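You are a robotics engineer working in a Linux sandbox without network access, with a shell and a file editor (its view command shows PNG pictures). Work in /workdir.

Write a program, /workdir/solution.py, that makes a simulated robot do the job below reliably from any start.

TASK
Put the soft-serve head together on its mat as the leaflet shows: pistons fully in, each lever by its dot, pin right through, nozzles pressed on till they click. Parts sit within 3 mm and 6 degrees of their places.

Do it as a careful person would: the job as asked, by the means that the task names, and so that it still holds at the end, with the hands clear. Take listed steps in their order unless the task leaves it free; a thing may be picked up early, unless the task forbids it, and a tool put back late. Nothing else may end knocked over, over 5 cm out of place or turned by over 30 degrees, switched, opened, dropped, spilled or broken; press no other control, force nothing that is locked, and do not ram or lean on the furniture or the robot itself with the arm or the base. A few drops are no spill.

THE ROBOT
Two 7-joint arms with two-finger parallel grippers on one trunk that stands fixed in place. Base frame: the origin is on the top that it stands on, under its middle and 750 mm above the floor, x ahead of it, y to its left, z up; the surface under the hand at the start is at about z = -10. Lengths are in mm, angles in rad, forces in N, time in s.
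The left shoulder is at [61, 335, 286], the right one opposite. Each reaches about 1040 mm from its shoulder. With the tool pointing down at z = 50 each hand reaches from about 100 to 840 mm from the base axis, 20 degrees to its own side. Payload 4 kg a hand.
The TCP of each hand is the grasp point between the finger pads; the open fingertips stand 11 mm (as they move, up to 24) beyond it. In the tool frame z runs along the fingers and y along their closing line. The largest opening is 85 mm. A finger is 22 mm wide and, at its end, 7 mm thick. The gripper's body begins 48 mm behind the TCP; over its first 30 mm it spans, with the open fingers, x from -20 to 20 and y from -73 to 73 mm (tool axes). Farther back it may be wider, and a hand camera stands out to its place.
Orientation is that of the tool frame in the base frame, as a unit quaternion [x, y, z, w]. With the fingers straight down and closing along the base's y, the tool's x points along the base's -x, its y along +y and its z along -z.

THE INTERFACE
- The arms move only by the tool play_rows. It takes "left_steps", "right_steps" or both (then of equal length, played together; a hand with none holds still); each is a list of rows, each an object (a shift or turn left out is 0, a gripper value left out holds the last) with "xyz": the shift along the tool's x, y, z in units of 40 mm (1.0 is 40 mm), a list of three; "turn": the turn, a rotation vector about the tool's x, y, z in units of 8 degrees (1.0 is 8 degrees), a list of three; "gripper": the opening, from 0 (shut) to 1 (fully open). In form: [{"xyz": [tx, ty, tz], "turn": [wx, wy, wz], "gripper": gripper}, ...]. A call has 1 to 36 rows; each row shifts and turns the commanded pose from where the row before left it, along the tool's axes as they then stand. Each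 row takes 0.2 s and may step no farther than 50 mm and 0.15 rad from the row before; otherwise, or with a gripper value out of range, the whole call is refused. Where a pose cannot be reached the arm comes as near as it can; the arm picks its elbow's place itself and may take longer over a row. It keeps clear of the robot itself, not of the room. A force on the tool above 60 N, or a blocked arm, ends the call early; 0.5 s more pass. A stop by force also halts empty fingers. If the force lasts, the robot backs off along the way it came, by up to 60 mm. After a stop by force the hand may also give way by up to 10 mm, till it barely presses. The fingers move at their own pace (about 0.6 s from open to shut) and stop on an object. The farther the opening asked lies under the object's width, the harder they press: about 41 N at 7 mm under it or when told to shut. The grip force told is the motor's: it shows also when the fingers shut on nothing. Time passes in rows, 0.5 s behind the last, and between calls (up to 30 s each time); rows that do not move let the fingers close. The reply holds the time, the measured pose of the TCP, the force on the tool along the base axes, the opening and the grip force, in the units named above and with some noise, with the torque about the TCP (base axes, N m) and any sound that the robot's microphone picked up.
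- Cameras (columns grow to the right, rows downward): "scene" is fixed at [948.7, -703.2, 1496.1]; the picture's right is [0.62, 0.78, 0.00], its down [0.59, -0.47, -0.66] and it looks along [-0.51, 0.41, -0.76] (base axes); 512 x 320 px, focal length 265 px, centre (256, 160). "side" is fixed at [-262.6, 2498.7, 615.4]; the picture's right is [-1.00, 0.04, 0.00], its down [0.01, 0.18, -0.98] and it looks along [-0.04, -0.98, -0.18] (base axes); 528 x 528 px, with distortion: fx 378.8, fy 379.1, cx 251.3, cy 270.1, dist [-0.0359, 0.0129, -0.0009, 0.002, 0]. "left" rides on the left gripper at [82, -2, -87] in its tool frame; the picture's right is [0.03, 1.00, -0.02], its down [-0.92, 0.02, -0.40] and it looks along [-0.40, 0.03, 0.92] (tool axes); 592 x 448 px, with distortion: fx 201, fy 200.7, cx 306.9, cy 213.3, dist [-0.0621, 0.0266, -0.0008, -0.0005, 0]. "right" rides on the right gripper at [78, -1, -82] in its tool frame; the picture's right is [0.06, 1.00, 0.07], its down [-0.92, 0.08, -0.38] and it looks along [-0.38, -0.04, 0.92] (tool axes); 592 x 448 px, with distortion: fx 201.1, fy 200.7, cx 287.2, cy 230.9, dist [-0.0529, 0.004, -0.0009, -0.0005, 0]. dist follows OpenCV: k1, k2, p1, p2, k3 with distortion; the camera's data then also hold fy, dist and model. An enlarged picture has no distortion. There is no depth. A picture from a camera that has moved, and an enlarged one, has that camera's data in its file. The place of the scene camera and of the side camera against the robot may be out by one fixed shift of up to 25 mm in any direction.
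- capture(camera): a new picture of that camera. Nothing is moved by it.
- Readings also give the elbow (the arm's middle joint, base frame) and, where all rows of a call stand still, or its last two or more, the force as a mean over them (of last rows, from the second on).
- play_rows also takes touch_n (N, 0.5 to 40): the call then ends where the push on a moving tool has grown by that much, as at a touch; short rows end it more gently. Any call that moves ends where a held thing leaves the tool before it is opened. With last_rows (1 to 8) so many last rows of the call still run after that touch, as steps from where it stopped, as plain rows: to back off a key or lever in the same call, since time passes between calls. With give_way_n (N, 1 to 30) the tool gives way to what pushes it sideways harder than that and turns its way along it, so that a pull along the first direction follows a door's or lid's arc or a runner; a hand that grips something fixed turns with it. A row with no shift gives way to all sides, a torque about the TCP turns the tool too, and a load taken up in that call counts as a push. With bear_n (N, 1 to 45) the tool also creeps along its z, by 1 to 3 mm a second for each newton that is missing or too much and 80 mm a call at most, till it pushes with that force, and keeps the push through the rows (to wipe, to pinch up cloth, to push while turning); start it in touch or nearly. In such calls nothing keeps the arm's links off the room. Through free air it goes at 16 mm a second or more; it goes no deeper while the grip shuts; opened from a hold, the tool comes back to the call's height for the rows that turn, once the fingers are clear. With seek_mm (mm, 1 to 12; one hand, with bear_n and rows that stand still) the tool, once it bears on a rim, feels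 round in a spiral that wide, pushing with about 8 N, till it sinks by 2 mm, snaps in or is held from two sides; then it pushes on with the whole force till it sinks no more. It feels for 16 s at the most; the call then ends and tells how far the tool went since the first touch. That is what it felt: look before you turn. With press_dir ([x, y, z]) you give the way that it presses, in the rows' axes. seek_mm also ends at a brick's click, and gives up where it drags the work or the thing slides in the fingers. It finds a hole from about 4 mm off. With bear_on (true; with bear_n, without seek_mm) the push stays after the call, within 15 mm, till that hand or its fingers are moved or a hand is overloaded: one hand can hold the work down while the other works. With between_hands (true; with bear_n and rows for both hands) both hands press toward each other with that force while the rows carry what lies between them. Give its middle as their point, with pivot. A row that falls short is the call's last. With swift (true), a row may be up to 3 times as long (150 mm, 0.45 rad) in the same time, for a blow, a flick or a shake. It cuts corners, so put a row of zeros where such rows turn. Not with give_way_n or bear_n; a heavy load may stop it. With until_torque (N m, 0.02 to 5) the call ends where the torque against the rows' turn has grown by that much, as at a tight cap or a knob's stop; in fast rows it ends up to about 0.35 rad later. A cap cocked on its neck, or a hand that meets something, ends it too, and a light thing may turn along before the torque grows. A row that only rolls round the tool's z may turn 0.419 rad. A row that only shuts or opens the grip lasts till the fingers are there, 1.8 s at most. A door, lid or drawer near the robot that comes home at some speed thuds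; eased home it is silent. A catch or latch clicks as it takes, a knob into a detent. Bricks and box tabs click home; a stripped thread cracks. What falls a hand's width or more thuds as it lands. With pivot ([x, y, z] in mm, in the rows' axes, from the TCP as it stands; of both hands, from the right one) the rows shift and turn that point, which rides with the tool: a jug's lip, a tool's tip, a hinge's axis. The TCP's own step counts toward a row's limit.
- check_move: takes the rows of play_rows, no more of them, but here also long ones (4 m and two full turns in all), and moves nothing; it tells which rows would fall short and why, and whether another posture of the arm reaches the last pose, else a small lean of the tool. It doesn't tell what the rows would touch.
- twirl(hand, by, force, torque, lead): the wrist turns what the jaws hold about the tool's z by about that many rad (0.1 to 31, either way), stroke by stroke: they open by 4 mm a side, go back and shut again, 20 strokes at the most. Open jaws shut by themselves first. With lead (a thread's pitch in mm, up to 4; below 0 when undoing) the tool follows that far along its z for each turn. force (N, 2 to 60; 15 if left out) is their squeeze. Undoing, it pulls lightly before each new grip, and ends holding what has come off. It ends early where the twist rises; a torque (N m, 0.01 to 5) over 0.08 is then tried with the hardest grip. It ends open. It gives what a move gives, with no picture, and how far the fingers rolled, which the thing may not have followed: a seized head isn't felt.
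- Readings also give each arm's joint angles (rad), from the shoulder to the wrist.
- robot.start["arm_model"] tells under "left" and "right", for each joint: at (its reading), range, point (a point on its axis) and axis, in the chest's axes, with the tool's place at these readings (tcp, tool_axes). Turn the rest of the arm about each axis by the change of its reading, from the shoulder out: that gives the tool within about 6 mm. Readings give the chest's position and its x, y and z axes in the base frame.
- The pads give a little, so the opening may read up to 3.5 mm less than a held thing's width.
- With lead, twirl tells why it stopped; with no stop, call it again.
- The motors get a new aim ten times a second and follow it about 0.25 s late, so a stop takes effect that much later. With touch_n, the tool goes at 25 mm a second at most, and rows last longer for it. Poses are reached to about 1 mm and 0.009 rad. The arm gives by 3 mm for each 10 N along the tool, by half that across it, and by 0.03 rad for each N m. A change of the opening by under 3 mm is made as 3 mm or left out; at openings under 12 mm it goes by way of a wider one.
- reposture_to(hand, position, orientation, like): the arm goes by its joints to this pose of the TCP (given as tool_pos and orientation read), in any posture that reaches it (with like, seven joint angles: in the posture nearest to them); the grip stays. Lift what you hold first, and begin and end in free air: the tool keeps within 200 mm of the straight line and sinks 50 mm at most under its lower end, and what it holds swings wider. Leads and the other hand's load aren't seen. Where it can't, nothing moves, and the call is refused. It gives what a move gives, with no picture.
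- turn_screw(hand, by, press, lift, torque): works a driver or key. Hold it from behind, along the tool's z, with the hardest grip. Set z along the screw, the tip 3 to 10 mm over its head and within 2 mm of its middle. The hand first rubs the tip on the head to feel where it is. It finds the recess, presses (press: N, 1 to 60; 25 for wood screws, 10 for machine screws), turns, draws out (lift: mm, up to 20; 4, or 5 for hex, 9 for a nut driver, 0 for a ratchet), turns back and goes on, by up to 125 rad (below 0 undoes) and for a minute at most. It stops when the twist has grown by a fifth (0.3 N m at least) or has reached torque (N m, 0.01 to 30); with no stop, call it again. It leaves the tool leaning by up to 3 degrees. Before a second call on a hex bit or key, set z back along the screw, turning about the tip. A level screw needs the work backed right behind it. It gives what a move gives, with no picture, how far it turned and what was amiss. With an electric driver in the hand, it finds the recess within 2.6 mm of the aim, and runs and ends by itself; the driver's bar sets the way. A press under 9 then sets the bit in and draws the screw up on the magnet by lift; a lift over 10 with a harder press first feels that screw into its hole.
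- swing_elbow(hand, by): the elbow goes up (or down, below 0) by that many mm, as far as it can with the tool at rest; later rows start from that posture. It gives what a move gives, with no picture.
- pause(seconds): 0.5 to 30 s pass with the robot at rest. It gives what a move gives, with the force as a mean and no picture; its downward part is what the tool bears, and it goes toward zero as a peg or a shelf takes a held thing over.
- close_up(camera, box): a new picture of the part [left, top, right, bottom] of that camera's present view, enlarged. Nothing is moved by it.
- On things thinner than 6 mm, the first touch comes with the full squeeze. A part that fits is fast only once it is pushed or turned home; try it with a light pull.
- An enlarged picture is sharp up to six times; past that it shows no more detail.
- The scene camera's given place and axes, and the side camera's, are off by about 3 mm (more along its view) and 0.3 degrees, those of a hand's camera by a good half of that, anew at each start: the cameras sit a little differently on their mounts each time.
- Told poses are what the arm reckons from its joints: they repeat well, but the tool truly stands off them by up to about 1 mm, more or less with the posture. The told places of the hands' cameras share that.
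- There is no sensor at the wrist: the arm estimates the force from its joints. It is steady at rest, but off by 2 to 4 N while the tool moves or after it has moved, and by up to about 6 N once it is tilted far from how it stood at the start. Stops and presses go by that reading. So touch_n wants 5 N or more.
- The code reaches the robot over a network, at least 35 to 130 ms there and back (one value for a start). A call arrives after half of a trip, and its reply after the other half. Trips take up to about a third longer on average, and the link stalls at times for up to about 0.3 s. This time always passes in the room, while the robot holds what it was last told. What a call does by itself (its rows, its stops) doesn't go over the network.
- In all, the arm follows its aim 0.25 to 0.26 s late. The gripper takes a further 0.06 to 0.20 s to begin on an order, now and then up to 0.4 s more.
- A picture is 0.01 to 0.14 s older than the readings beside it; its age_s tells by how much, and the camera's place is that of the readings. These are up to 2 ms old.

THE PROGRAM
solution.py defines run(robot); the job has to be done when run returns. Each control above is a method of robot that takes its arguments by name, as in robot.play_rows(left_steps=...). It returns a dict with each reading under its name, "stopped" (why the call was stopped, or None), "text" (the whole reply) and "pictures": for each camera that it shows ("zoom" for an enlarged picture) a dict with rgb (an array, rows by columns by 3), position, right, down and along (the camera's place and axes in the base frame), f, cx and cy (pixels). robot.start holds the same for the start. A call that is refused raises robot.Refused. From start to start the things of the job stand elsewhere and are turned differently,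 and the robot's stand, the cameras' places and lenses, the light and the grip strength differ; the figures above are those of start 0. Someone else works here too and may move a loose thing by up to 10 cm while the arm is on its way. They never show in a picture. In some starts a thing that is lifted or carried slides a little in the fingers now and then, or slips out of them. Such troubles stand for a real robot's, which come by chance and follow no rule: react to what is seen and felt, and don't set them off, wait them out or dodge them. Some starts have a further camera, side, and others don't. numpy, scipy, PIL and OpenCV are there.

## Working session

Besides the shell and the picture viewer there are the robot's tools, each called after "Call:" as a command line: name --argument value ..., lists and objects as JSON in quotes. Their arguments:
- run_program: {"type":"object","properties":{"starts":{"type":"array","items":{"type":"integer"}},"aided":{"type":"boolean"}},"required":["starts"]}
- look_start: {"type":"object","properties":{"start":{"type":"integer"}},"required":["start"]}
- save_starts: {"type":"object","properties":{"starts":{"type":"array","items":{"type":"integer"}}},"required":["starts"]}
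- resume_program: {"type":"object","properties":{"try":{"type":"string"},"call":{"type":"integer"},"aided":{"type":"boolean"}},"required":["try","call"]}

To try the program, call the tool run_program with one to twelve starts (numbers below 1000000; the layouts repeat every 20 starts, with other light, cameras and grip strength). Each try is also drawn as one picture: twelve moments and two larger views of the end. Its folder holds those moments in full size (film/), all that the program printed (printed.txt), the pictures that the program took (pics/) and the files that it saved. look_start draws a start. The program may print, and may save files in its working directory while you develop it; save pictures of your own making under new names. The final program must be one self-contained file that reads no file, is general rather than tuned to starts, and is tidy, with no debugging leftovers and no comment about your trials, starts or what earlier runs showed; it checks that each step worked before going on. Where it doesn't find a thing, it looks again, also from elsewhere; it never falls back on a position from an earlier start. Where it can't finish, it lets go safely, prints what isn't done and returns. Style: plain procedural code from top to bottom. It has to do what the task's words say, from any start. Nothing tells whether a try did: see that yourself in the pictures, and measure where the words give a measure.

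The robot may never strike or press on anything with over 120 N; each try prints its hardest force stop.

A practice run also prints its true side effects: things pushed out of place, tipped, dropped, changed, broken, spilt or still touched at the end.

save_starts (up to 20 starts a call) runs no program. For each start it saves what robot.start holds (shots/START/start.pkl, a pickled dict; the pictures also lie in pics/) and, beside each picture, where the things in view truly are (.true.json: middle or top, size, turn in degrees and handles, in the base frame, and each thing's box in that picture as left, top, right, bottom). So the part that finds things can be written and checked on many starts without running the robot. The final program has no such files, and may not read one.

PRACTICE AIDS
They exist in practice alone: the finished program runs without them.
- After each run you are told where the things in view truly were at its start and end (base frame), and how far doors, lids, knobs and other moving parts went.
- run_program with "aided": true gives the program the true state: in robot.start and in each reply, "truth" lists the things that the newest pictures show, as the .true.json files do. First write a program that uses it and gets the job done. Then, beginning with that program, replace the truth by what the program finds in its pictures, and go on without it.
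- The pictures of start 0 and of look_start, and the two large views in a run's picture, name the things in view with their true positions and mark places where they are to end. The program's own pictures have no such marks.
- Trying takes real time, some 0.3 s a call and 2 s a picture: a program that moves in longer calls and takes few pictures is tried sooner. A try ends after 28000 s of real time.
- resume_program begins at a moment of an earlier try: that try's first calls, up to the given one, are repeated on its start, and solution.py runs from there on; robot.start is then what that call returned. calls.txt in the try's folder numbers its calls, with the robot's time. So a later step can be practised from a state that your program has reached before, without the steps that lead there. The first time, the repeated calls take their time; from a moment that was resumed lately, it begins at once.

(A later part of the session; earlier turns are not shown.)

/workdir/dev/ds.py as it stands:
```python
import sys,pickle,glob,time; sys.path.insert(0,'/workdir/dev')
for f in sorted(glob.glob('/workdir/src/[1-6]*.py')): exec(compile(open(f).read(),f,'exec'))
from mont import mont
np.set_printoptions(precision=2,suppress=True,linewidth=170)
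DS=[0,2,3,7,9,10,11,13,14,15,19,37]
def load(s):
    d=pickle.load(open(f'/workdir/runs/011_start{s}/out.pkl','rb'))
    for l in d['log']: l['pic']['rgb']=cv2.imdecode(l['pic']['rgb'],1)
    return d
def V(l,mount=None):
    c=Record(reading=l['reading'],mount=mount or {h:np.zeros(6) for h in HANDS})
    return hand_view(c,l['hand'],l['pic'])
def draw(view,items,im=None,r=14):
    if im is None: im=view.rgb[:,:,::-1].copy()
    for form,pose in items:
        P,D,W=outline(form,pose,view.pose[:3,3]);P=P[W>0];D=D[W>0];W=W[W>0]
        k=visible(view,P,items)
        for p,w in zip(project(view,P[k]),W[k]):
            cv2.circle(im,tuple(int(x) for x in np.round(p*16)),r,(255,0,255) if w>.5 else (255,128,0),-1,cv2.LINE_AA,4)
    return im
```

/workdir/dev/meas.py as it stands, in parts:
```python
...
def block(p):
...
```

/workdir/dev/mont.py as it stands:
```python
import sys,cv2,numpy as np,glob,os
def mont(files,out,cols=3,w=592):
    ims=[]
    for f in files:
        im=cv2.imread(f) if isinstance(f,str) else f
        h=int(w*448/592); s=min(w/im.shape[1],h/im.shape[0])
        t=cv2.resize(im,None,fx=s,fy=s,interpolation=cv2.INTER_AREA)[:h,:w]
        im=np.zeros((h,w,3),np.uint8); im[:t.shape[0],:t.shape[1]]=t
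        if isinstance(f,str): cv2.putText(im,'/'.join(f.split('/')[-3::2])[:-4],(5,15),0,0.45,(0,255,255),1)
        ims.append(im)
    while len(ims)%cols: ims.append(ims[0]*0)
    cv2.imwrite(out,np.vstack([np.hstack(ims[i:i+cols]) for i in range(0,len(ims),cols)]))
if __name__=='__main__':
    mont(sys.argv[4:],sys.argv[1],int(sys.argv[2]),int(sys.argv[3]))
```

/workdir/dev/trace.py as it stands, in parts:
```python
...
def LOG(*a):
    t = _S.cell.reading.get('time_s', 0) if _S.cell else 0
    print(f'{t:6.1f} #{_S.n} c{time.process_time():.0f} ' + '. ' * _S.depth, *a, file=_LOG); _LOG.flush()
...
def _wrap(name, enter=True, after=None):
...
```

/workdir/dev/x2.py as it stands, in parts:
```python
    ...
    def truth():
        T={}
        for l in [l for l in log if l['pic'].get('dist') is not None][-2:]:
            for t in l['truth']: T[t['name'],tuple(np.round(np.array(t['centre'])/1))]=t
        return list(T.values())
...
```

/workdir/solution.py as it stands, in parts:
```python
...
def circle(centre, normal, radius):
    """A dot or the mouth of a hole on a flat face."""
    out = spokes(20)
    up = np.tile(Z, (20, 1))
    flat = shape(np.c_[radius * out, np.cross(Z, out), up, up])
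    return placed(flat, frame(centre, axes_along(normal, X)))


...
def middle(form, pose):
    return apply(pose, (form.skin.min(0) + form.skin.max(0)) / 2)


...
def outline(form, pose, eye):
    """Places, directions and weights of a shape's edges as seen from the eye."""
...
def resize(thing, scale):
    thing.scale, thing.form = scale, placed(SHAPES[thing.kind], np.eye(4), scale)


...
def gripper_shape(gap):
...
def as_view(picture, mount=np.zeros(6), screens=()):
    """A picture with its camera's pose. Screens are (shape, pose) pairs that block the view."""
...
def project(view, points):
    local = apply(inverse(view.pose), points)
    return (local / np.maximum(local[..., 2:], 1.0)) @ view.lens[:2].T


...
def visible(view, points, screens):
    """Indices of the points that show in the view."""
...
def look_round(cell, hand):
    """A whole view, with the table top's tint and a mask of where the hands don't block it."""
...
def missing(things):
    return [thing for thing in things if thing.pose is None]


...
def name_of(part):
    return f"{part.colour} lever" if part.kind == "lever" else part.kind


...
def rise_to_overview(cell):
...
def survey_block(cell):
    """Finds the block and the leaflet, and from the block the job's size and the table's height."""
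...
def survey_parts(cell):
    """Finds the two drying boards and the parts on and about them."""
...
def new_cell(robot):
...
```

```bash
cd /workdir && cat dev/t_find.py dev/tf.sh dev/x2.py; ls runs/012_start1/pics | head -30; cat runs/012_start1/pics/$(ls runs/012_start1/pics | grep json | sed -n 5p)
```

```text
exec(open('/workdir/dev/ds.py').read())
def run(s,show=None):
    global look
    d=load(s);log=d['log'];allT=[t for l in log for t in (l['truth'] or [])]+d['T'];t0=time.process_time()
    g=lambda n:[t for t in allT if t['name'].endswith(n)]
    b=g('block')[0];sc=b['size'][0]/166
    B=frame(b['centre'],turn(Z*b['yaw']*DEG))@frame((0,6*sc,-34*sc))
    cell=Record(table=-7,mount={h:np.zeros(6) for h in HANDS},block=new_thing('block'),leaflet=new_thing('leaflet'));cell.things=[cell.block,cell.leaflet]
    def LR(tag):
        global look
        out=[]
        for l in log:
            if l['tag']==tag:
                look=lambda c,h:V(l,cell.mount);out.append(look_round(cell,l['hand']))
        return out
    pv=LR('over')+LR('lever area')
    for v in pv: v.screens=[]
    calibrate(cell,pv,[]);ov=LR('over')
    bv=[V(l) for l in log if l['tag']=='block']
    ss=find_level(cell,cell.block,ov,(570,0),300),edge_score(ov,cell.block.form,cell.block.pose,2);size_block(cell,bv[:2]);calibrate(cell,pv,bv[:6]);cell.table=cell.block.pose[2,3]-6*cell.block.scale
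    print(s,'block',np.array(ss),cell.block.pose[:3,3]-B[:3,3],turn_between(B,cell.block.pose)[2]/DEG//.1/10,round(cell.block.scale*166,1),sc*166,[cell.mount[h]/[1,1,1,DEG,DEG,DEG] for h in HANDS],round(edge_score(bv[:6],cell.block.form,cell.block.pose),2))
    ov=LR('over');la=LR('lever area');pa=LR('piston area')
    ok=find_level(cell,cell.leaflet,ov+la+pa,apply(cell.block.pose,(-200,0,0)),240)
    lf=g('leaflet')[0];L=frame((*lf['centre'][:2],lf['foot_top_z'][0]),turn(Z*(lf['yaw']-90)*DEG))
    if not ok or abs(norm(L[:3,3]-cell.leaflet.pose[:3,3])-95)>6: print('  leaflet',ok and ((inverse(L)@cell.leaflet.pose)[:3,3],turn_between(L,cell.leaflet.pose)/DEG,round(edge_score(ov+la+pa,cell.leaflet.form,cell.leaflet.pose,2),2)),'table',round(cell.table-lf['foot_top_z'][0],1),end=' ')
    for n,vs,y in (('lever',la,-280),('piston',pa,290)):
        t=new_thing(n+' board');resize(t,cell.block.scale);cell.things.append(t)
        ok=find_level(cell,t,ov+vs,apply(cell.block.pose,(0,y,0)),150);tt=g(n+' drying board')
        if not ok or (tt and (norm(t.pose[:2,3]-tt[0]['centre'][:2])>3 or abs(np.arctan2(t.pose[1,1],t.pose[0,1])/DEG-tt[0]['yaw'])>3)): print(n,ok and (tt and (t.pose[:3,3]-[*tt[0]['centre'][:2],tt[0]['foot_top_z'][0]],round(np.arctan2(t.pose[1,1],t.pose[0,1])/DEG-tt[0]['yaw'])),round(edge_score(ov+vs,t.form,t.pose,2),2)),end=' ')
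    print(round(time.process_time()-t0,1));ims=[]
    for kind,col,n,vs,y in [('piston','white',3,pa,290),('pin','steel',1,pa,290),('nozzle','black',3,la,-290),('stopper','blue',2,la,-290)]+[('lever',c,1,la,-290) for c in COLOURS]:
        parts=[new_thing(kind,col) for _ in range(n)];t0=time.process_time()
        for p in parts: resize(p,cell.block.scale)
        cell.things+=parts;S=[]
        for v in vs:
            S.append([])
            for c,a in itertools.islice(blobs(cell,v,parts[0],apply(cell.block.pose,(30,y,0)),330),n+2):
                r=unit(c-v.pose[:3,3]);zs=[(norm(unit(np.array(l['tag'][1])-v.pose[:3,3])-r),i) for i,l in enumerate(log) if type(l['tag'])==tuple and l['hand']==v.hand and l['tag'][0].endswith(kind if kind!='lever' else col+' lever') and norm(np.array(l['pic']['position'])-v.told[:3,3])<3]
                S[-1].append(Record(ray=r,along=a,view=V(log[min(zs)[1]],cell.mount) if zs and min(zs)[0]<.12 else v))
        out=''
        if kind=='pin' and show:
            for v,ss in zip(vs,S):
                im=v.rgb[:,:,::-1].copy()
                for k,x in enumerate(ss):
                    c=on_level(v,project(v,v.pose[:3,3]+100*x.ray),cell.table+20);a,b=np.int32(project(v,[c-80*x.along,c+80*x.along]));cv2.circle(im,tuple(a.tolist()),6,(0,120*k,255),2);cv2.circle(im,tuple(b.tolist()),6,(0,120*k,255),2)
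                if s in(2,19): IMS.append(im)
        for pair in sorted(itertools.product(*S),key=lambda p:meeting(*p)[1]):
            todo=[p for p in parts if p.pose is None]
            if todo:
                p=todo[0];p.score=None;ok=recognise(cell,p,pair)
                if p.score is not None:
                    tt=g(kind if kind!='lever' else col+' lever');c=middle(p.form,p.pose) if ok else meeting(*pair)[0];t=min(tt,key=lambda t:norm(c-t['centre']))
                    out+=f" [{p.score:.2f} e{norm(c-t['centre']):.1f}"+(f" t{np.arccos(p.pose[2,2])/DEG-t['tilt']:.0f}]" if ok else ' NO]')
                    if kind!='lever':
                        vs_=[x.view for x in pair];axs=[Z] if t['tilt']<10 else [slope_up(t['yaw']+a,e) for a in(90,-90) for e in {90-t['tilt'],t['tilt']-90}]
                        ps=[fit_pose(vs_,p.form,frame(t['centre'],axes_along(a,X))@frame(-middle(p.form,np.eye(4))),(3,2,1.5,1,.7,.7)) for a in axs];pb=max(ps,key=lambda q:edge_score(vs_,p.form,q))
                        if not ok or norm(pb[:3,2]-p.pose[:3,2])>.12 or norm(pb[:3,3]-p.pose[:3,3])>2: out+=f'!!truth {edge_score(vs_,p.form,pb):.2f}'
                    if ok and show and norm(c-t['centre'])>5: IMS.extend([draw(x.view,[(p.form,p.pose)]) for x in pair])
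        print(' ',kind[:3],*[len(x) for x in S],out,'MISSING'*any(p.pose is None for p in parts),f'{time.process_time()-t0:.0f}s',end='')
    print()
IMS=[]
for s in (eval(sys.argv[1]) if len(sys.argv)>1 else DS): run(s,sys.argv[2:] )
if IMS: mont(IMS,'v/a.png',4,380)
export OMP_NUM_THREADS=1 OPENBLAS_NUM_THREADS=1; cd /workdir; (python dev/t_find.py "DS[:6]" > /tmp/a.txt 2>&1 &  python dev/t_find.py "DS[6:]" > /tmp/b.txt 2>&1; wait); cat /tmp/a.txt /tmp/b.txt | sed 's/np.float64//g;s/array//g;s/ t-\?[012]\]/]/g;s/\[0\./[./g'
def run(robot):
    import time
    cell=xcell(robot);log=[]
    orig={k:getattr(robot,k) for k in ('capture','close_up')}
    TT={}
    class R:
        start=robot.start;Refused=robot.Refused
        def __getattr__(s,k):
            f=getattr(robot,k)
            if k not in orig: return f
            def g(**kw):
                r=f(**kw);p=dict(list(r['pictures'].values())[0]);p['rgb']=cv2.imencode('.png',p['rgb'])[1]
                log.append(dict(tag=tag[0],hand=kw['camera'],pic=p,reading={k:v for k,v in cell.reading.items() if k not in('pictures','truth','text')},truth=r.get('truth')))
                return r
            return g
    tag=[''];cell.robot=R()
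    for h in HANDS:
        p=tool_pose(cell,h);glide(cell,h,shifted(p,Z*max(0,340-p[2,3])),200)
        glide(cell,h,frame((480,330*SIDE[h],350),p[:3,:3]),200)
    for h in HANDS:
        try: go(cell,h,frame((560,260*SIDE[h],320),tool_axes(X,20*DEG,-X)))
        except robot.Refused as e: print('REFUSED',e)
    tag[0]='over'
    for h in HANDS: look(cell,h)
    def truth():
        T={}
        for l in [l for l in log if l['pic'].get('dist') is not None][-2:]:
            for t in l['truth']: T[t['name'],tuple(np.round(np.array(t['centre'])/1))]=t
        return list(T.values())
    T=truth()+robot.start['truth'];g=lambda n:[t for t in T if t['name'].endswith(n)]
    b=g('block')[0];s=b['size'][0]/166
    B=frame(b['centre'],turn(Z*b['yaw']*DEG))@frame((0,6*s,-34*s));C=np.array(b['centre']);bp=apply(B,s*SHAPES['block'].skin)
    lf=(g('leaflet')+[dict(centre=apply(B,(-277,20,0)),yaw=b['yaw']+90,foot_top_z=[0])])[0];tag[0]='leaflet'
    L=frame((*lf['centre'][:2],lf['foot_top_z'][0]),turn(Z*(lf['yaw']-90)*DEG))@frame((80,0,0))
    cell.leaflet=Record(form=SHAPES['leaflet'],pose=L);cell.things=[cell.leaflet,Record(form=SHAPES['block'],pose=B)]
    for h in HANDS: look_at(cell,h,apply(L,SHAPES['leaflet'].skin),30)
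    tag[0]='block'
    for h in HANDS: look_at(cell,h,bp)
    for az,el,d,cs in ((120,55,240,60),(60,60,200,-30)):
        for h in HANDS: assert (watch(cell,h,C,slope_up(az*SIDE[h],el),d,2*heading(cs*SIDE[h]*DEG)))
        tag[0]='block'
        for h in HANDS: look_at(cell,h,bp)
    for name,near in (('lever','right'),('piston','left')):
        c=apply(B,(35,-290 if name=='lever' else 300,10))
        assert (watch(cell,near,c,slope_up(110*SIDE[near],75),330))
        assert (watch(cell,OTHER[near],c,slope_up(-110*SIDE[near],55),380))
        tag[0]=name+' area'
        for h in HANDS: look(cell,h)
        tag[0]='block'
        for h in HANDS: look_at(cell,h,bp)
        for t in truth():
            if t['name'].endswith(('lever','stopper','nozzle','lever drying board') if name=='lever' else ('piston','pin','piston drying board')):
                tag[0]=(t['name'],tuple(t['centre']))
                for h in HANDS: look_at(cell,h,np.array(t['centre']),max(t['size'])/2+25)
        if name=='lever': watch(cell,'left',C,slope_up(90,60),350)
    print('done',cell.reading['time_s'],time.process_time())
    pickle.dump(dict(log=log,T=T,camera=cell.camera),open('out.pkl','wb'))
000_left.json
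000_left.png
000_right.json
000_right.png
000_scene.json
000_scene.png
000_side.json
000_side.png
009_zoom.json
009_zoom.png
010_zoom.json
010_zoom.png
011_left.json
011_left.png
012_right.json
012_right.png
013_zoom.json
013_zoom.png
014_zoom.json
014_zoom.png
017_zoom.json
017_zoom.png
019_zoom.json
019_zoom.png
022_zoom.json
022_zoom.png
025_zoom.json
025_zoom.png
028_left.json
028_left.png
{"position": [577.3, 356.6, 364.1], "right": [0.9568, -0.2174, 0.1933], "down": [-0.2836, -0.5486, 0.7865], "along": [-0.0649, -0.8074, -0.5865], "f": 396.5, "cx": 298.2, "cy": 42.1, "age_s": 0.026}
```

```bash
cd /workdir && df -h . | tail -1 && du -sh runs && cat >> dev/trace.py <<'EOF'
import io
_EV = open('events.pkl', 'wb'); _FORMS = {}
class _P(pickle.Pickler):
    def persistent_id(s, o):
        if isinstance(o, _Robot): return ('none',)
        if isinstance(o, dict) and 'time_s' in o and 'text' in o: return ('plain', {k: v for k, v in o.items() if k not in ('pictures', 'text', 'truth')})
        if isinstance(o, Record):
            if hasattr(o, 'rgb'): return ('view', {k: v for k, v in vars(o).items() if k not in ('rgb', 'slopes', 'im', 'free')})
            if hasattr(o, 'skin'): return ('form', _FORMS.get(id(o)))
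def _snap(name):
    f = globals()[name]
    def g(*a, **k):
        b = io.BytesIO(); _P(b).dump((a, k)); pickle.dump((name, _S.n, dict(_S.truth), b.getvalue()), _EV); _EV.flush()
        return f(*a, **k)
    globals()[name] = g
for _n in 'find_level size_block calibrate recognise follow best_pick best_placing best_handover best_push best_brace best_rest travel read_dots shortfall'.split():
    if _n in globals(): _snap(_n)
_wrap('gripper_shape', False, lambda r, gap: _FORMS.__setitem__(id(r), gap))
_wrap('as_view', False, lambda v, p, *a: setattr(v, 'key', (tuple(float(x) for x in p['position']), float(p['f']), float(p['cx']), float(p['cy']), p.get('age_s'))))
def _main(f):
    def run(robot):
        try: f(robot)
        except Exception: LOG('CRASH', traceback.format_exc()); raise
    return run
EOF
cat > dev/ev.py <<'EOF'
import sys, pickle, glob, time, io, json, os; sys.path.insert(0, '/workdir/dev')
for f in sorted(glob.glob('/workdir/src/*.py')): exec(compile(open(f).read(), f, 'exec'))
from mont import mont
np.set_printoptions(precision=2, suppress=True, linewidth=190)
@functools.lru_cache(4)
def pics(run):
    out = {}
    for f in glob.glob(run + '/pics/*.json'):
        if 'true' in f: continue
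        p = json.load(open(f)); out[tuple(p['position']), p['f'], p['cx'], p['cy'], p.get('age_s')] = (f[:-4] + 'png', p)
    return out
class U(pickle.Unpickler):
    def persistent_load(s, p):
        if p[0] == 'none': return None
        if p[0] == 'plain': return p[1]
        if p[0] == 'form': return None if p[1] is None else gripper_shape(p[1])
        f, pic = pics(s.run)[p[1]['key']]; v = as_view(dict(pic, rgb=cv2.imread(f)[:, :, ::-1])); vars(v).update(p[1]); s.views.append(v); return v
def events(run, *names):
    run = run if os.path.isdir(run) else '/workdir/runs/' + run
    out, f = [], open(run + '/events.pkl', 'rb')
    while True:
        try: name, n, truth, b = pickle.load(f)
        except Exception: return out
        def load(b=b):
            global look
            u = U(io.BytesIO(b)); u.run = run; u.views = []; a, k = u.load()
            for t in a[0].things + [x for x in a if hasattr(x, 'kind')]: resize(t, t.scale)
            for v in u.views:
                if hasattr(v, 'grey'): keep = look; look = lambda c, h: v; look_round(a[0], v.hand); look = keep
            return a
        if not names or name in names: out.append(Record(name=name, n=n, truth=truth, load=load))
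NAMES = {'pin': 'pivot pin', 'nozzle': 'star nozzle', 'stopper': 'air bleed stopper', 'block': 'dispenser block'}
def terr(t, truth, pose=None):
    pose = t.pose if pose is None else pose; n = NAMES.get(t.kind, name_of(t))
    if pose is None or n not in truth: return np.full(3, np.nan)
    return min((middle(t.form, pose) - x for x in truth[n]), key=norm)
def draw(view, items, im=None, r=14):
    if im is None: im = view.rgb[:, :, ::-1].copy()
    for form, pose in items:
        P, D, W = outline(form, pose, view.pose[:3, 3]); P = P[W > 0]; W = W[W > 0]; k = visible(view, P, items)
        for p, w in zip(project(view, P[k]), W[k]):
            cv2.circle(im, tuple(int(x) for x in np.round(p * 16)), r, (255, 0, 255) if w > .5 else (255, 128, 0), -1, cv2.LINE_AA, 4)
    return im
def runs(*ns): return [r for n in ns for r in sorted(glob.glob(f'/workdir/runs/{n:03d}_start*'), key=lambda r: int(r.split('start')[1]))]
EOF
cat > dev/x5.py <<'EOF'
@_main
def run(robot):
    cell = new_cell(robot); rise_to_overview(cell); survey_block(cell)
    if cell.block.score > 0.6: survey_parts(cell)
    LOG('missing', [name_of(p) for p in missing(cell.things)])
EOF
cat src/*.py dev/trace.py dev/x5.py > solution.py
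```

```text
/dev/vda        252G  2.4G   79G   3% /
754M	runs
```

Call:
run_program --starts '[1,24,25,26,28,32,36,38,41,57,39,33]' --aided true

```text
start 1: the program ran to its end; ended at 53 s after 20 calls; force stops 0; side effects: none; picture: runs/014_start1/film.png
truly, at the start (base frame, mm): piston middle [608.0, 169.0, 25.0], turned 161.0 degrees; piston middle [542.0, 191.0, 25.0], turned 161.0 degrees; piston middle [476.0, 213.0, 25.0], turned 161.0 degrees; pivot pin middle [573.0, 286.0, 25.0], turned -109.0 degrees; brown lever middle [445.0, -389.0, 14.0], turned -14.0 degrees; yellow lever middle [645.0, -474.0, 16.0], turned -118.0 degrees; pink lever middle [578.0, -493.0, 57.0], turned 147.0 degrees; air bleed stopper middle [471.0, -455.0, 25.0], turned 33.0 degrees; air bleed stopper middle [591.0, -421.0, 25.0], turned -22.0 degrees; star nozzle middle [652.0, -351.0, 26.0], turned -99.0 degrees; star nozzle middle [586.0, -340.0, 26.0], turned 167.0 degrees; star nozzle middle [513.0, -325.0, 26.0], turned 79.0 degrees; lever drying board middle [570.0, -399.0, 18.0], turned 77.0 degrees; soft-serve head leaflet middle [267.0, -54.0, 132.0], turned 99.0 degrees; piston drying board middle [552.0, 222.0, 13.0], turned 71.0 degrees; dispenser block middle [551.0, -119.0, 38.0], turned 1.0 degrees
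truly, at the end (base frame, mm): piston middle [608.0, 169.0, 25.0], turned 161.0 degrees; piston middle [542.0, 191.0, 25.0], turned 161.0 degrees; piston middle [476.0, 213.0, 25.0], turned 161.0 degrees; pivot pin middle [573.0, 286.0, 25.0], turned -109.0 degrees; brown lever middle [445.0, -389.0, 14.0], turned -14.0 degrees; yellow lever middle [645.0, -474.0, 16.0], turned -118.0 degrees; pink lever middle [578.0, -493.0, 57.0], turned 147.0 degrees; air bleed stopper middle [471.0, -455.0, 25.0], turned 33.0 degrees; air bleed stopper middle [591.0, -421.0, 25.0], turned -22.0 degrees; star nozzle middle [652.0, -351.0, 26.0], turned -99.0 degrees; star nozzle middle [586.0, -340.0, 26.0], turned 167.0 degrees; star nozzle middle [513.0, -325.0, 26.0], turned 79.0 degrees; dispenser block middle [551.0, -119.0, 38.0], turned 1.0 degrees; rubber bar mat middle [551.0, -99.0, 3.0], turned 91.0 degrees; soft-serve head leaflet middle [267.0, -54.0, 132.0], turned 99.0 degrees; lever drying board middle [570.0, -399.0, 18.0], turned 77.0 degrees

start 24: the program ran to its end; ended at 110 s after 56 calls; force stops 0; side effects: none; picture: runs/014_start24/film.png
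truly, at the start (base frame, mm): piston middle [786.0, 340.0, 20.0], turned 175.0 degrees; piston middle [710.0, 359.0, 20.0], turned -7.0 degrees; piston middle [635.0, 368.0, 20.0], turned 173.0 degrees; pivot pin middle [723.0, 469.0, 20.0], turned -97.0 degrees; brown lever middle [527.0, -197.0, 10.0], turned -45.0 degrees; yellow lever middle [677.0, -237.0, 10.0], turned 90.0 degrees; pink lever middle [581.0, -177.0, 21.0], turned -41.0 degrees; air bleed stopper middle [561.0, -232.0, 22.0], turned 38.0 degrees; air bleed stopper middle [502.0, -104.0, 20.0], turned -179.0 degrees; star nozzle middle [715.0, -107.0, 21.0], turned 78.0 degrees; star nozzle middle [636.0, -94.0, 21.0], turned -21.0 degrees; star nozzle middle [561.0, -74.0, 21.0], turned -20.0 degrees; soft-serve head leaflet middle [331.0, 141.0, 125.0], turned 76.0 degrees; dispenser block middle [604.0, 105.0, 33.0], turned -10.0 degrees; rubber bar mat middle [608.0, 127.0, -5.0], turned 80.0 degrees; lever drying board middle [621.0, -160.0, 13.0], turned 75.0 degrees
truly, at the end (base frame, mm): piston middle [786.0, 340.0, 20.0], turned 175.0 degrees; piston middle [710.0, 359.0, 20.0], turned -7.0 degrees; piston middle [635.0, 368.0, 20.0], turned 173.0 degrees; pivot pin middle [723.0, 469.0, 20.0], turned -97.0 degrees; brown lever middle [527.0, -197.0, 10.0], turned -45.0 degrees; yellow lever middle [677.0, -237.0, 10.0], turned 90.0 degrees; pink lever middle [581.0, -177.0, 21.0], turned -41.0 degrees; air bleed stopper middle [561.0, -232.0, 22.0], turned 38.0 degrees; air bleed stopper middle [502.0, -104.0, 20.0], turned -179.0 degrees; star nozzle middle [715.0, -107.0, 21.0], turned 78.0 degrees; star nozzle middle [636.0, -94.0, 21.0], turned -21.0 degrees; star nozzle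 middle [561.0, -74.0, 21.0], turned -20.0 degrees; lever drying board middle [621.0, -160.0, 13.0], turned 75.0 degrees; piston drying board middle [715.0, 394.0, 7.0], turned 83.0 degrees; dispenser block middle [604.0, 105.0, 33.0], turned -10.0 degrees; rubber bar mat middle [608.0, 127.0, -5.0], turned 80.0 degrees

start 25: the program ran to its end; ended at 106 s after 56 calls; force stops 0; side effects: none; picture: runs/014_start25/film.png
truly, at the start (base frame, mm): piston middle [609.0, 226.0, 24.0], turned 165.0 degrees; piston middle [535.0, 246.0, 24.0], turned -15.0 degrees; piston middle [464.0, 265.0, 24.0], turned 165.0 degrees; pivot pin middle [563.0, 350.0, 24.0], turned -105.0 degrees; brown lever middle [549.0, -287.0, 26.0], turned 129.0 degrees; yellow lever middle [734.0, -393.0, 10.0], turned 73.0 degrees; pink lever middle [597.0, -301.0, 15.0], turned -149.0 degrees; air bleed stopper middle [540.0, -416.0, 25.0], turned 160.0 degrees; air bleed stopper middle [767.0, -255.0, 15.0], turned -73.0 degrees; star nozzle middle [682.0, -205.0, 26.0], turned -79.0 degrees; star nozzle middle [609.0, -222.0, 26.0], turned -62.0 degrees; star nozzle middle [536.0, -239.0, 26.0], turned -43.0 degrees; soft-serve head leaflet middle [303.0, -109.0, 130.0], turned 110.0 degrees; dispenser block middle [566.0, -40.0, 37.0], turned 9.0 degrees; rubber bar mat middle [562.0, -18.0, 0.0], turned 99.0 degrees; lever drying board middle [627.0, -286.0, 17.0], turned 103.0 degrees
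truly, at the end (base frame, mm): piston middle [609.0, 226.0, 24.0], turned 165.0 degrees; piston middle [535.0, 246.0, 24.0], turned -15.0 degrees; piston middle [464.0, 265.0, 24.0], turned 165.0 degrees; pivot pin middle [563.0, 350.0, 24.0], turned -105.0 degrees; brown lever middle [549.0, -287.0, 26.0], turned 129.0 degrees; yellow lever middle [734.0, -393.0, 10.0], turned 73.0 degrees; pink lever middle [597.0, -301.0, 15.0], turned -149.0 degrees; air bleed stopper middle [540.0, -416.0, 25.0], turned 160.0 degrees; air bleed stopper middle [767.0, -255.0, 15.0], turned -73.0 degrees; star nozzle middle [682.0, -205.0, 26.0], turned -79.0 degrees; star nozzle middle [609.0, -222.0, 26.0], turned -62.0 degrees; star nozzle middle [536.0, -239.0, 26.0], turned -43.0 degrees; piston drying board middle [545.0, 280.0, 12.0], turned 75.0 degrees; lever drying board middle [627.0, -286.0, 17.0], turned 103.0 degrees; dispenser block middle [566.0, -40.0, 37.0], turned 9.0 degrees; rubber bar mat middle [562.0, -18.0, 0.0], turned 99.0 degrees

start 26: the program ran to its end; ended at 51 s after 20 calls; force stops 0; side effects: none; picture: runs/014_start26/film.png
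truly, at the start (base frame, mm): piston middle [618.0, 229.0, 22.0], turned 176.0 degrees; piston middle [548.0, 233.0, 22.0], turned 176.0 degrees; piston middle [478.0, 238.0, 22.0], turned 176.0 degrees; pivot pin middle [553.0, 333.0, 22.0], turned -94.0 degrees; brown lever middle [570.0, -366.0, 13.0], turned -49.0 degrees; yellow lever middle [760.0, -302.0, 9.0], turned -174.0 degrees; pink lever middle [628.0, -329.0, 52.0], turned 6.0 degrees; air bleed stopper middle [524.0, -427.0, 22.0], turned 26.0 degrees; air bleed stopper middle [722.0, -421.0, 13.0], turned -156.0 degrees; star nozzle middle [690.0, -253.0, 23.0], turned -163.0 degrees; star nozzle middle [619.0, -261.0, 23.0], turned -51.0 degrees; star nozzle middle [549.0, -267.0, 23.0], turned -98.0 degrees; soft-serve head leaflet middle [289.0, -34.0, 129.0], turned 98.0 degrees; piston drying board middle [550.0, 266.0, 10.0], turned 86.0 degrees; dispenser block middle [570.0, -64.0, 35.0], turned 6.0 degrees; rubber bar mat middle [568.0, -42.0, 0.0], turned 96.0 degrees
truly, at the end (base frame, mm): piston middle [618.0, 229.0, 22.0], turned 176.0 degrees; piston middle [548.0, 233.0, 22.0], turned 176.0 degrees; piston middle [478.0, 238.0, 22.0], turned 176.0 degrees; pivot pin middle [553.0, 333.0, 22.0], turned -94.0 degrees; brown lever middle [570.0, -366.0, 13.0], turned -49.0 degrees; yellow lever middle [760.0, -302.0, 9.0], turned -174.0 degrees; pink lever middle [628.0, -329.0, 52.0], turned 6.0 degrees; air bleed stopper middle [524.0, -427.0, 22.0], turned 26.0 degrees; star nozzle middle [690.0, -253.0, 23.0], turned -163.0 degrees; star nozzle middle [619.0, -261.0, 23.0], turned -51.0 degrees; star nozzle middle [549.0, -267.0, 23.0], turned -98.0 degrees; dispenser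 block middle [570.0, -64.0, 35.0], turned 6.0 degrees; rubber bar mat middle [568.0, -42.0, 0.0], turned 96.0 degrees; soft-serve head leaflet middle [289.0, -34.0, 129.0], turned 98.0 degrees; piston drying board middle [550.0, 266.0, 10.0], turned 86.0 degrees; lever drying board middle [628.0, -322.0, 15.0], turned 96.0 degrees
truly, parts that move: brown cake box back wall turns from 90 (shut) to 0 (open) degrees: -0 at the start, -0 to -0 on the way, -0 at the end

start 28: the program ran to its end; ended at 110 s after 57 calls; force stops 0; side effects: none; picture: runs/014_start28/film.png
truly, at the start (base frame, mm): piston middle [495.0, 268.0, 23.0], turned 14.0 degrees; piston middle [425.0, 250.0, 23.0], turned -166.0 degrees; piston middle [354.0, 232.0, 23.0], turned -166.0 degrees; pivot pin middle [398.0, 352.0, 23.0], turned -76.0 degrees; brown lever middle [461.0, -367.0, 14.0], turned 99.0 degrees; yellow lever middle [701.0, -312.0, 11.0], turned -127.0 degrees; pink lever middle [612.0, -368.0, 57.0], turned -155.0 degrees; air bleed stopper middle [530.0, -357.0, 24.0], turned 167.0 degrees; air bleed stopper middle [692.0, -376.0, 14.0], turned 148.0 degrees; star nozzle middle [602.0, -208.0, 25.0], turned 21.0 degrees; star nozzle middle [533.0, -235.0, 25.0], turned 21.0 degrees; star nozzle middle [465.0, -262.0, 25.0], turned 21.0 degrees; dispenser block middle [482.0, -49.0, 36.0], turned 10.0 degrees; rubber bar mat middle [478.0, -28.0, 0.0], turned 100.0 degrees; soft-serve head leaflet middle [197.0, -31.0, 130.0], turned 105.0 degrees; lever drying board middle [559.0, -293.0, 16.0], turned 111.0 degrees
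truly, at the end (base frame, mm): piston middle [495.0, 268.0, 23.0], turned 14.0 degrees; piston middle [425.0, 250.0, 23.0], turned -166.0 degrees; piston middle [354.0, 232.0, 23.0], turned -166.0 degrees; pivot pin middle [398.0, 352.0, 23.0], turned -76.0 degrees; brown lever middle [461.0, -367.0, 14.0], turned 99.0 degrees; yellow lever middle [701.0, -312.0, 11.0], turned -127.0 degrees; pink lever middle [612.0, -368.0, 57.0], turned -155.0 degrees; air bleed stopper middle [530.0, -357.0, 24.0], turned 167.0 degrees; air bleed stopper middle [692.0, -376.0, 14.0], turned 148.0 degrees; star nozzle middle [602.0, -208.0, 25.0], turned 21.0 degrees; star nozzle middle [533.0, -235.0, 25.0], turned 21.0 degrees; star nozzle middle [465.0, -262.0, 25.0], turned 21.0 degrees; piston drying board middle [416.0, 283.0, 11.0], turned 104.0 degrees; lever drying board middle [559.0, -293.0, 16.0], turned 111.0 degrees; dispenser block middle [482.0, -49.0, 36.0], turned 10.0 degrees; rubber bar mat middle [478.0, -28.0, 0.0], turned 100.0 degrees

start 32: the program ran to its end; ended at 107 s after 56 calls; force stops 0; side effects: none; picture: runs/014_start32/film.png
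truly, at the start (base frame, mm): piston middle [646.0, 112.0, 22.0], turned -4.0 degrees; piston middle [570.0, 118.0, 22.0], turned -4.0 degrees; piston middle [493.0, 124.0, 22.0], turned -3.0 degrees; pivot pin middle [578.0, 229.0, 22.0], turned -94.0 degrees; brown lever middle [450.0, -437.0, 10.0], turned 6.0 degrees; yellow lever middle [671.0, -491.0, 13.0], turned 177.0 degrees; pink lever middle [551.0, -448.0, 13.0], turned 97.0 degrees; air bleed stopper middle [707.0, -404.0, 23.0], turned 131.0 degrees; air bleed stopper middle [664.0, -453.0, 23.0], turned -147.0 degrees; star nozzle middle [665.0, -336.0, 24.0], turned -58.0 degrees; star nozzle middle [588.0, -329.0, 24.0], turned -5.0 degrees; star nozzle middle [518.0, -315.0, 24.0], turned -107.0 degrees; piston drying board middle [573.0, 154.0, 10.0], turned 86.0 degrees; soft-serve head leaflet middle [283.0, -121.0, 127.0], turned 84.0 degrees; lever drying board middle [585.0, -396.0, 15.0], turned 85.0 degrees; dispenser block middle [553.0, -138.0, 36.0], turned -2.0 degrees
truly, at the end (base frame, mm): piston middle [646.0, 112.0, 22.0], turned -4.0 degrees; piston middle [570.0, 118.0, 22.0], turned -4.0 degrees; piston middle [493.0, 124.0, 22.0], turned -3.0 degrees; pivot pin middle [578.0, 229.0, 22.0], turned -94.0 degrees; brown lever middle [450.0, -437.0, 10.0], turned 6.0 degrees; yellow lever middle [671.0, -491.0, 13.0], turned 177.0 degrees; pink lever middle [551.0, -448.0, 13.0], turned 97.0 degrees; air bleed stopper middle [707.0, -404.0, 23.0], turned 131.0 degrees; air bleed stopper middle [664.0, -453.0, 23.0], turned -147.0 degrees; star nozzle middle [665.0, -336.0, 24.0], turned -58.0 degrees; star nozzle middle [588.0, -329.0, 24.0], turned -5.0 degrees; star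 nozzle middle [518.0, -315.0, 24.0], turned -107.0 degrees; piston drying board middle [573.0, 154.0, 10.0], turned 86.0 degrees; lever drying board middle [585.0, -396.0, 15.0], turned 85.0 degrees; dispenser block middle [553.0, -138.0, 36.0], turned -2.0 degrees; rubber bar mat middle [553.0, -116.0, -2.0], turned 88.0 degrees
truly, parts that move: brown cake box back wall turns from 90 (shut) to 0 (open) degrees: -0 at the start, -0 to -0 on the way, -0 at the end

start 36: the program ran to its end; ended at 101 s after 60 calls; force stops 0; side effects: none; picture: runs/014_start36/film.png
truly, at the start (base frame, mm): piston middle [703.0, 470.0, 17.0], turned -153.0 degrees; piston middle [637.0, 436.0, 17.0], turned -153.0 degrees; piston middle [572.0, 403.0, 17.0], turned -153.0 degrees; pivot pin middle [587.0, 529.0, 17.0], turned -63.0 degrees; brown lever middle [492.0, -128.0, 8.0], turned 62.0 degrees; yellow lever middle [714.0, -179.0, 8.0], turned -89.0 degrees; pink lever middle [615.0, -99.0, 49.0], turned -10.0 degrees; air bleed stopper middle [665.0, -74.0, 18.0], turned -95.0 degrees; air bleed stopper middle [570.0, -208.0, 8.0], turned 24.0 degrees; star nozzle middle [704.0, -41.0, 19.0], turned 71.0 degrees; star nozzle middle [632.0, -28.0, 19.0], turned 75.0 degrees; star nozzle middle [558.0, -15.0, 19.0], turned -12.0 degrees; piston drying board middle [621.0, 466.0, 5.0], turned 117.0 degrees; dispenser block middle [592.0, 154.0, 30.0], turned -6.0 degrees; rubber bar mat middle [594.0, 173.0, -7.0], turned 84.0 degrees; soft-serve head leaflet middle [300.0, 88.0, 123.0], turned 92.0 degrees
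truly, at the end (base frame, mm): piston middle [703.0, 470.0, 17.0], turned -153.0 degrees; piston middle [637.0, 436.0, 17.0], turned -153.0 degrees; piston middle [572.0, 403.0, 17.0], turned -153.0 degrees; pivot pin middle [587.0, 529.0, 17.0], turned -63.0 degrees; brown lever middle [492.0, -128.0, 8.0], turned 62.0 degrees; yellow lever middle [714.0, -179.0, 8.0], turned -89.0 degrees; pink lever middle [615.0, -99.0, 49.0], turned -10.0 degrees; air bleed stopper middle [665.0, -74.0, 18.0], turned -95.0 degrees; air bleed stopper middle [570.0, -208.0, 8.0], turned 24.0 degrees; star nozzle middle [704.0, -41.0, 19.0], turned 71.0 degrees; star nozzle middle [632.0, -28.0, 19.0], turned 75.0 degrees; star nozzle middle [558.0, -15.0, 19.0], turned -12.0 degrees; piston drying board middle [621.0, 466.0, 5.0], turned 117.0 degrees; lever drying board middle [617.0, -91.0, 10.0], turned 80.0 degrees; rubber bar mat middle [594.0, 173.0, -7.0], turned 84.0 degrees; dispenser block middle [592.0, 154.0, 30.0], turned -6.0 degrees

start 38: the program ran to its end; ended at 115 s after 60 calls; force stops 0; side effects: none; picture: runs/014_start38/film.png
truly, at the start (base frame, mm): piston middle [745.0, 187.0, 22.0], turned -156.0 degrees; piston middle [672.0, 154.0, 22.0], turned -156.0 degrees; piston middle [600.0, 121.0, 22.0], turned -156.0 degrees; pivot pin middle [624.0, 257.0, 23.0], turned -66.0 degrees; brown lever middle [624.0, -377.0, 13.0], turned -9.0 degrees; yellow lever middle [801.0, -438.0, 10.0], turned 166.0 degrees; pink lever middle [707.0, -389.0, 24.0], turned 142.0 degrees; air bleed stopper middle [532.0, -420.0, 23.0], turned 47.0 degrees; air bleed stopper middle [719.0, -461.0, 23.0], turned 166.0 degrees;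 star nozzle middle [753.0, -345.0, 24.0], turned -77.0 degrees; star nozzle middle [675.0, -325.0, 24.0], turned -15.0 degrees; star nozzle middle [598.0, -305.0, 24.0], turned -14.0 degrees; piston drying board middle [657.0, 187.0, 9.0], turned 114.0 degrees; soft-serve head leaflet middle [353.0, -172.0, 127.0], turned 88.0 degrees; blue napkin middle [100.0, -485.0, 11.0], its own corners [[192.0, -566.0, -6.0], [207.0, -473.0, -6.0], [-3.0, -471.0, -6.0], [115.0, -557.0, 19.0]], 25% lying open; dispenser block middle [628.0, -124.0, 36.0], turned 0.0 degrees
truly, at the end (base frame, mm): piston middle [745.0, 187.0, 22.0], turned -156.0 degrees; piston middle [672.0, 154.0, 22.0], turned -156.0 degrees; piston middle [600.0, 121.0, 22.0], turned -156.0 degrees; pivot pin middle [624.0, 257.0, 23.0], turned -66.0 degrees; brown lever middle [624.0, -377.0, 13.0], turned -9.0 degrees; yellow lever middle [801.0, -438.0, 10.0], turned 166.0 degrees; pink lever middle [707.0, -389.0, 24.0], turned 142.0 degrees; air bleed stopper middle [532.0, -420.0, 23.0], turned 47.0 degrees; air bleed stopper middle [719.0, -461.0, 23.0], turned 166.0 degrees; star nozzle middle [753.0, -345.0, 24.0], turned -77.0 degrees; star nozzle middle [675.0, -325.0, 24.0], turned -15.0 degrees; star nozzle middle [598.0, -305.0, 24.0], turned -14.0 degrees; piston drying board middle [657.0, 187.0, 9.0], turned 114.0 degrees; lever drying board middle [661.0, -394.0, 15.0], turned 76.0 degrees; dispenser block middle [628.0, -124.0, 36.0], turned 0.0 degrees; rubber bar mat middle [628.0, -104.0, -3.0], turned 90.0 degrees
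truly, parts that move: brown cake box back wall turns from 90 (shut) to 0 (open) degrees: -0 at the start, -0 to -0 on the way, -0 at the end

start 41: the program ran to its end; ended at 49 s after 20 calls; force stops 0; side effects: none; picture: runs/014_start41/film.png
truly, at the start (base frame, mm): piston middle [608.0, 169.0, 25.0], turned 161.0 degrees; piston middle [542.0, 191.0, 25.0], turned 161.0 degrees; piston middle [476.0, 213.0, 25.0], turned 161.0 degrees; pivot pin middle [573.0, 286.0, 25.0], turned -109.0 degrees; brown lever middle [448.0, -390.0, 14.0], turned -13.0 degrees; yellow lever middle [645.0, -476.0, 16.0], turned -118.0 degrees; pink lever middle [578.0, -493.0, 57.0], turned 147.0 degrees; air bleed stopper middle [471.0, -455.0, 25.0], turned 33.0 degrees; air bleed stopper middle [591.0, -421.0, 25.0], turned -22.0 degrees; star nozzle middle [652.0, -351.0, 26.0], turned -99.0 degrees; star nozzle middle [586.0, -340.0, 26.0], turned 167.0 degrees; star nozzle middle [513.0, -325.0, 26.0], turned 79.0 degrees; soft-serve head leaflet middle [267.0, -54.0, 132.0], turned 99.0 degrees; piston drying board middle [552.0, 222.0, 13.0], turned 71.0 degrees; dispenser block middle [551.0, -119.0, 38.0], turned 1.0 degrees; rubber bar mat middle [551.0, -99.0, 3.0], turned 91.0 degrees
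truly, at the end (base frame, mm): piston middle [608.0, 169.0, 25.0], turned 161.0 degrees; piston middle [542.0, 191.0, 25.0], turned 161.0 degrees; piston middle [476.0, 213.0, 25.0], turned 161.0 degrees; pivot pin middle [573.0, 286.0, 25.0], turned -109.0 degrees; brown lever middle [448.0, -390.0, 14.0], turned -13.0 degrees; yellow lever middle [645.0, -476.0, 16.0], turned -118.0 degrees; pink lever middle [578.0, -493.0, 57.0], turned 147.0 degrees; air bleed stopper middle [471.0, -455.0, 25.0], turned 33.0 degrees; air bleed stopper middle [591.0, -421.0, 25.0], turned -22.0 degrees; star nozzle middle [652.0, -351.0, 26.0], turned -99.0 degrees; star nozzle middle [586.0, -340.0, 26.0], turned 167.0 degrees; star nozzle middle [513.0, -325.0, 26.0], turned 79.0 degrees; dispenser block middle [551.0, -119.0, 38.0], turned 1.0 degrees; rubber bar mat middle [551.0, -99.0, 3.0], turned 91.0 degrees; soft-serve head leaflet middle [267.0, -54.0, 132.0], turned 99.0 degrees; lever drying board middle [570.0, -399.0, 18.0], turned 77.0 degrees
truly, parts that move: brown cake box back wall turns from 90 (shut) to 0 (open) degrees: -0 at the start, -0 to -0 on the way, -0 at the end

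start 57: the program ran to its end; ended at 123 s after 61 calls; force stops 0; side effects: none; picture: runs/014_start57/film.png
truly, at the start (base frame, mm): piston middle [741.0, 371.0, 23.0], turned 164.0 degrees; piston middle [672.0, 390.0, 23.0], turned 164.0 degrees; piston middle [603.0, 410.0, 23.0], turned 164.0 degrees; pivot pin middle [699.0, 490.0, 23.0], turned -106.0 degrees; brown lever middle [452.0, -126.0, 5.0], turned 111.0 degrees; yellow lever middle [722.0, -151.0, 25.0], turned 141.0 degrees; pink lever middle [638.0, -136.0, 15.0], turned 40.0 degrees; air bleed stopper middle [612.0, -255.0, 14.0], turned 127.0 degrees; air bleed stopper middle [751.0, -186.0, 14.0], turned -164.0 degrees; star nozzle middle [702.0, -79.0, 25.0], turned -7.0 degrees; star nozzle middle [630.0, -70.0, 25.0], turned 3.0 degrees; star nozzle middle [558.0, -60.0, 25.0], turned 124.0 degrees; piston drying board middle [680.0, 423.0, 12.0], turned 74.0 degrees; soft-serve head leaflet middle [346.0, 101.0, 130.0], turned 77.0 degrees; dispenser block middle [630.0, 116.0, 36.0], turned -9.0 degrees; rubber bar mat middle [633.0, 137.0, 1.0], turned 81.0 degrees
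truly, at the end (base frame, mm): piston middle [741.0, 371.0, 23.0], turned 164.0 degrees; piston middle [672.0, 390.0, 23.0], turned 164.0 degrees; piston middle [603.0, 410.0, 23.0], turned 164.0 degrees; pivot pin middle [699.0, 490.0, 23.0], turned -106.0 degrees; brown lever middle [452.0, -126.0, 5.0], turned 111.0 degrees; yellow lever middle [722.0, -151.0, 25.0], turned 141.0 degrees; pink lever middle [638.0, -136.0, 15.0], turned 40.0 degrees; air bleed stopper middle [612.0, -255.0, 14.0], turned 127.0 degrees; air bleed stopper middle [751.0, -186.0, 14.0], turned -164.0 degrees; star nozzle middle [702.0, -79.0, 25.0], turned -7.0 degrees; star nozzle middle [630.0, -70.0, 25.0], turned 3.0 degrees; star nozzle middle [558.0, -60.0, 25.0], turned 124.0 degrees; lever drying board middle [620.0, -132.0, 17.0], turned 83.0 degrees; piston drying board middle [680.0, 423.0, 12.0], turned 74.0 degrees; dispenser block middle [630.0, 116.0, 36.0], turned -9.0 degrees; rubber bar mat middle [633.0, 137.0, 1.0], turned 81.0 degrees

start 39: the program ran to its end; ended at 104 s after 58 calls; force stops 0; side effects: none; picture: runs/014_start39/film.png
truly, at the start (base frame, mm): piston middle [707.0, 124.0, 18.0], turned 171.0 degrees; piston middle [632.0, 137.0, 18.0], turned 171.0 degrees; piston middle [557.0, 149.0, 18.0], turned 171.0 degrees; pivot pin middle [648.0, 245.0, 19.0], turned -99.0 degrees; brown lever middle [564.0, -377.0, 9.0], turned -7.0 degrees; yellow lever middle [777.0, -506.0, 6.0], turned 99.0 degrees; pink lever middle [645.0, -400.0, 9.0], turned -7.0 degrees; air bleed stopper middle [786.0, -399.0, 19.0], turned -14.0 degrees; air bleed stopper middle [617.0, -414.0, 19.0], turned 140.0 degrees; star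 nozzle middle [768.0, -327.0, 20.0], turned -113.0 degrees; star nozzle middle [692.0, -319.0, 20.0], turned 82.0 degrees; star nozzle middle [617.0, -310.0, 20.0], turned -71.0 degrees; soft-serve head leaflet middle [373.0, -111.0, 124.0], turned 89.0 degrees; lever drying board middle [688.0, -385.0, 12.0], turned 83.0 degrees; dispenser block middle [643.0, -112.0, 32.0], turned 3.0 degrees; rubber bar mat middle [642.0, -93.0, -6.0], turned 93.0 degrees
truly, at the end (base frame, mm): piston middle [707.0, 124.0, 18.0], turned 171.0 degrees; piston middle [632.0, 137.0, 18.0], turned 171.0 degrees; piston middle [557.0, 149.0, 18.0], turned 171.0 degrees; pivot pin middle [648.0, 245.0, 19.0], turned -99.0 degrees; brown lever middle [564.0, -377.0, 9.0], turned -7.0 degrees; yellow lever middle [777.0, -506.0, 6.0], turned 99.0 degrees; pink lever middle [645.0, -400.0, 9.0], turned -7.0 degrees; air bleed stopper middle [786.0, -399.0, 19.0], turned -14.0 degrees; air bleed stopper middle [617.0, -414.0, 19.0], turned 140.0 degrees; star nozzle middle [768.0, -327.0, 20.0], turned -113.0 degrees; star nozzle middle [692.0, -319.0, 20.0], turned 82.0 degrees; star nozzle middle [617.0, -310.0, 20.0], turned -71.0 degrees; lever drying board middle [688.0, -385.0, 12.0], turned 83.0 degrees; piston drying board middle [637.0, 172.0, 6.0], turned 81.0 degrees; dispenser block middle [643.0, -112.0, 32.0], turned 3.0 degrees; rubber bar mat middle [642.0, -93.0, -6.0], turned 93.0 degrees

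start 33: the program ran to its end; ended at 100 s after 59 calls; force stops 0; side effects: none; picture: runs/014_start33/film.png
truly, at the start (base frame, mm): piston middle [691.0, 230.0, 23.0], turned -169.0 degrees; piston middle [621.0, 216.0, 23.0], turned 11.0 degrees; piston middle [553.0, 203.0, 23.0], turned -169.0 degrees; pivot pin middle [601.0, 315.0, 23.0], turned -79.0 degrees; brown lever middle [712.0, -350.0, 55.0], turned 34.0 degrees; yellow lever middle [745.0, -398.0, 15.0], turned -80.0 degrees; pink lever middle [714.0, -312.0, 24.0], turned -140.0 degrees; air bleed stopper middle [650.0, -350.0, 24.0], turned 52.0 degrees; air bleed stopper middle [702.0, -278.0, 24.0], turned -172.0 degrees; star nozzle middle [787.0, -201.0, 24.0], turned -166.0 degrees; star nozzle middle [717.0, -213.0, 25.0], turned 10.0 degrees; star nozzle middle [648.0, -225.0, 24.0], turned -170.0 degrees; soft-serve head leaflet middle [377.0, -83.0, 130.0], turned 101.0 degrees; lever drying board middle [730.0, -273.0, 17.0], turned 100.0 degrees; dispenser block middle [654.0, -34.0, 35.0], turned 10.0 degrees; piston drying board middle [615.0, 248.0, 11.0], turned 101.0 degrees
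truly, at the end (base frame, mm): piston middle [691.0, 230.0, 23.0], turned -169.0 degrees; piston middle [621.0, 216.0, 23.0], turned 11.0 degrees; piston middle [553.0, 203.0, 23.0], turned -169.0 degrees; pivot pin middle [601.0, 315.0, 23.0], turned -79.0 degrees; brown lever middle [712.0, -350.0, 55.0], turned 34.0 degrees; yellow lever middle [745.0, -398.0, 15.0], turned -80.0 degrees; pink lever middle [714.0, -312.0, 24.0], turned -140.0 degrees; air bleed stopper middle [650.0, -350.0, 24.0], turned 52.0 degrees; air bleed stopper middle [702.0, -278.0, 24.0], turned -172.0 degrees; star nozzle middle [787.0, -201.0, 24.0], turned -166.0 degrees; star nozzle middle [717.0, -213.0, 25.0], turned 10.0 degrees; star nozzle middle [648.0, -225.0, 24.0], turned -170.0 degrees; piston drying board middle [615.0, 248.0, 11.0], turned 101.0 degrees; lever drying board middle [730.0, -273.0, 17.0], turned 100.0 degrees; dispenser block middle [654.0, -34.0, 35.0], turned 10.0 degrees; rubber bar mat middle [650.0, -14.0, 1.0], turned 100.0 degrees
```

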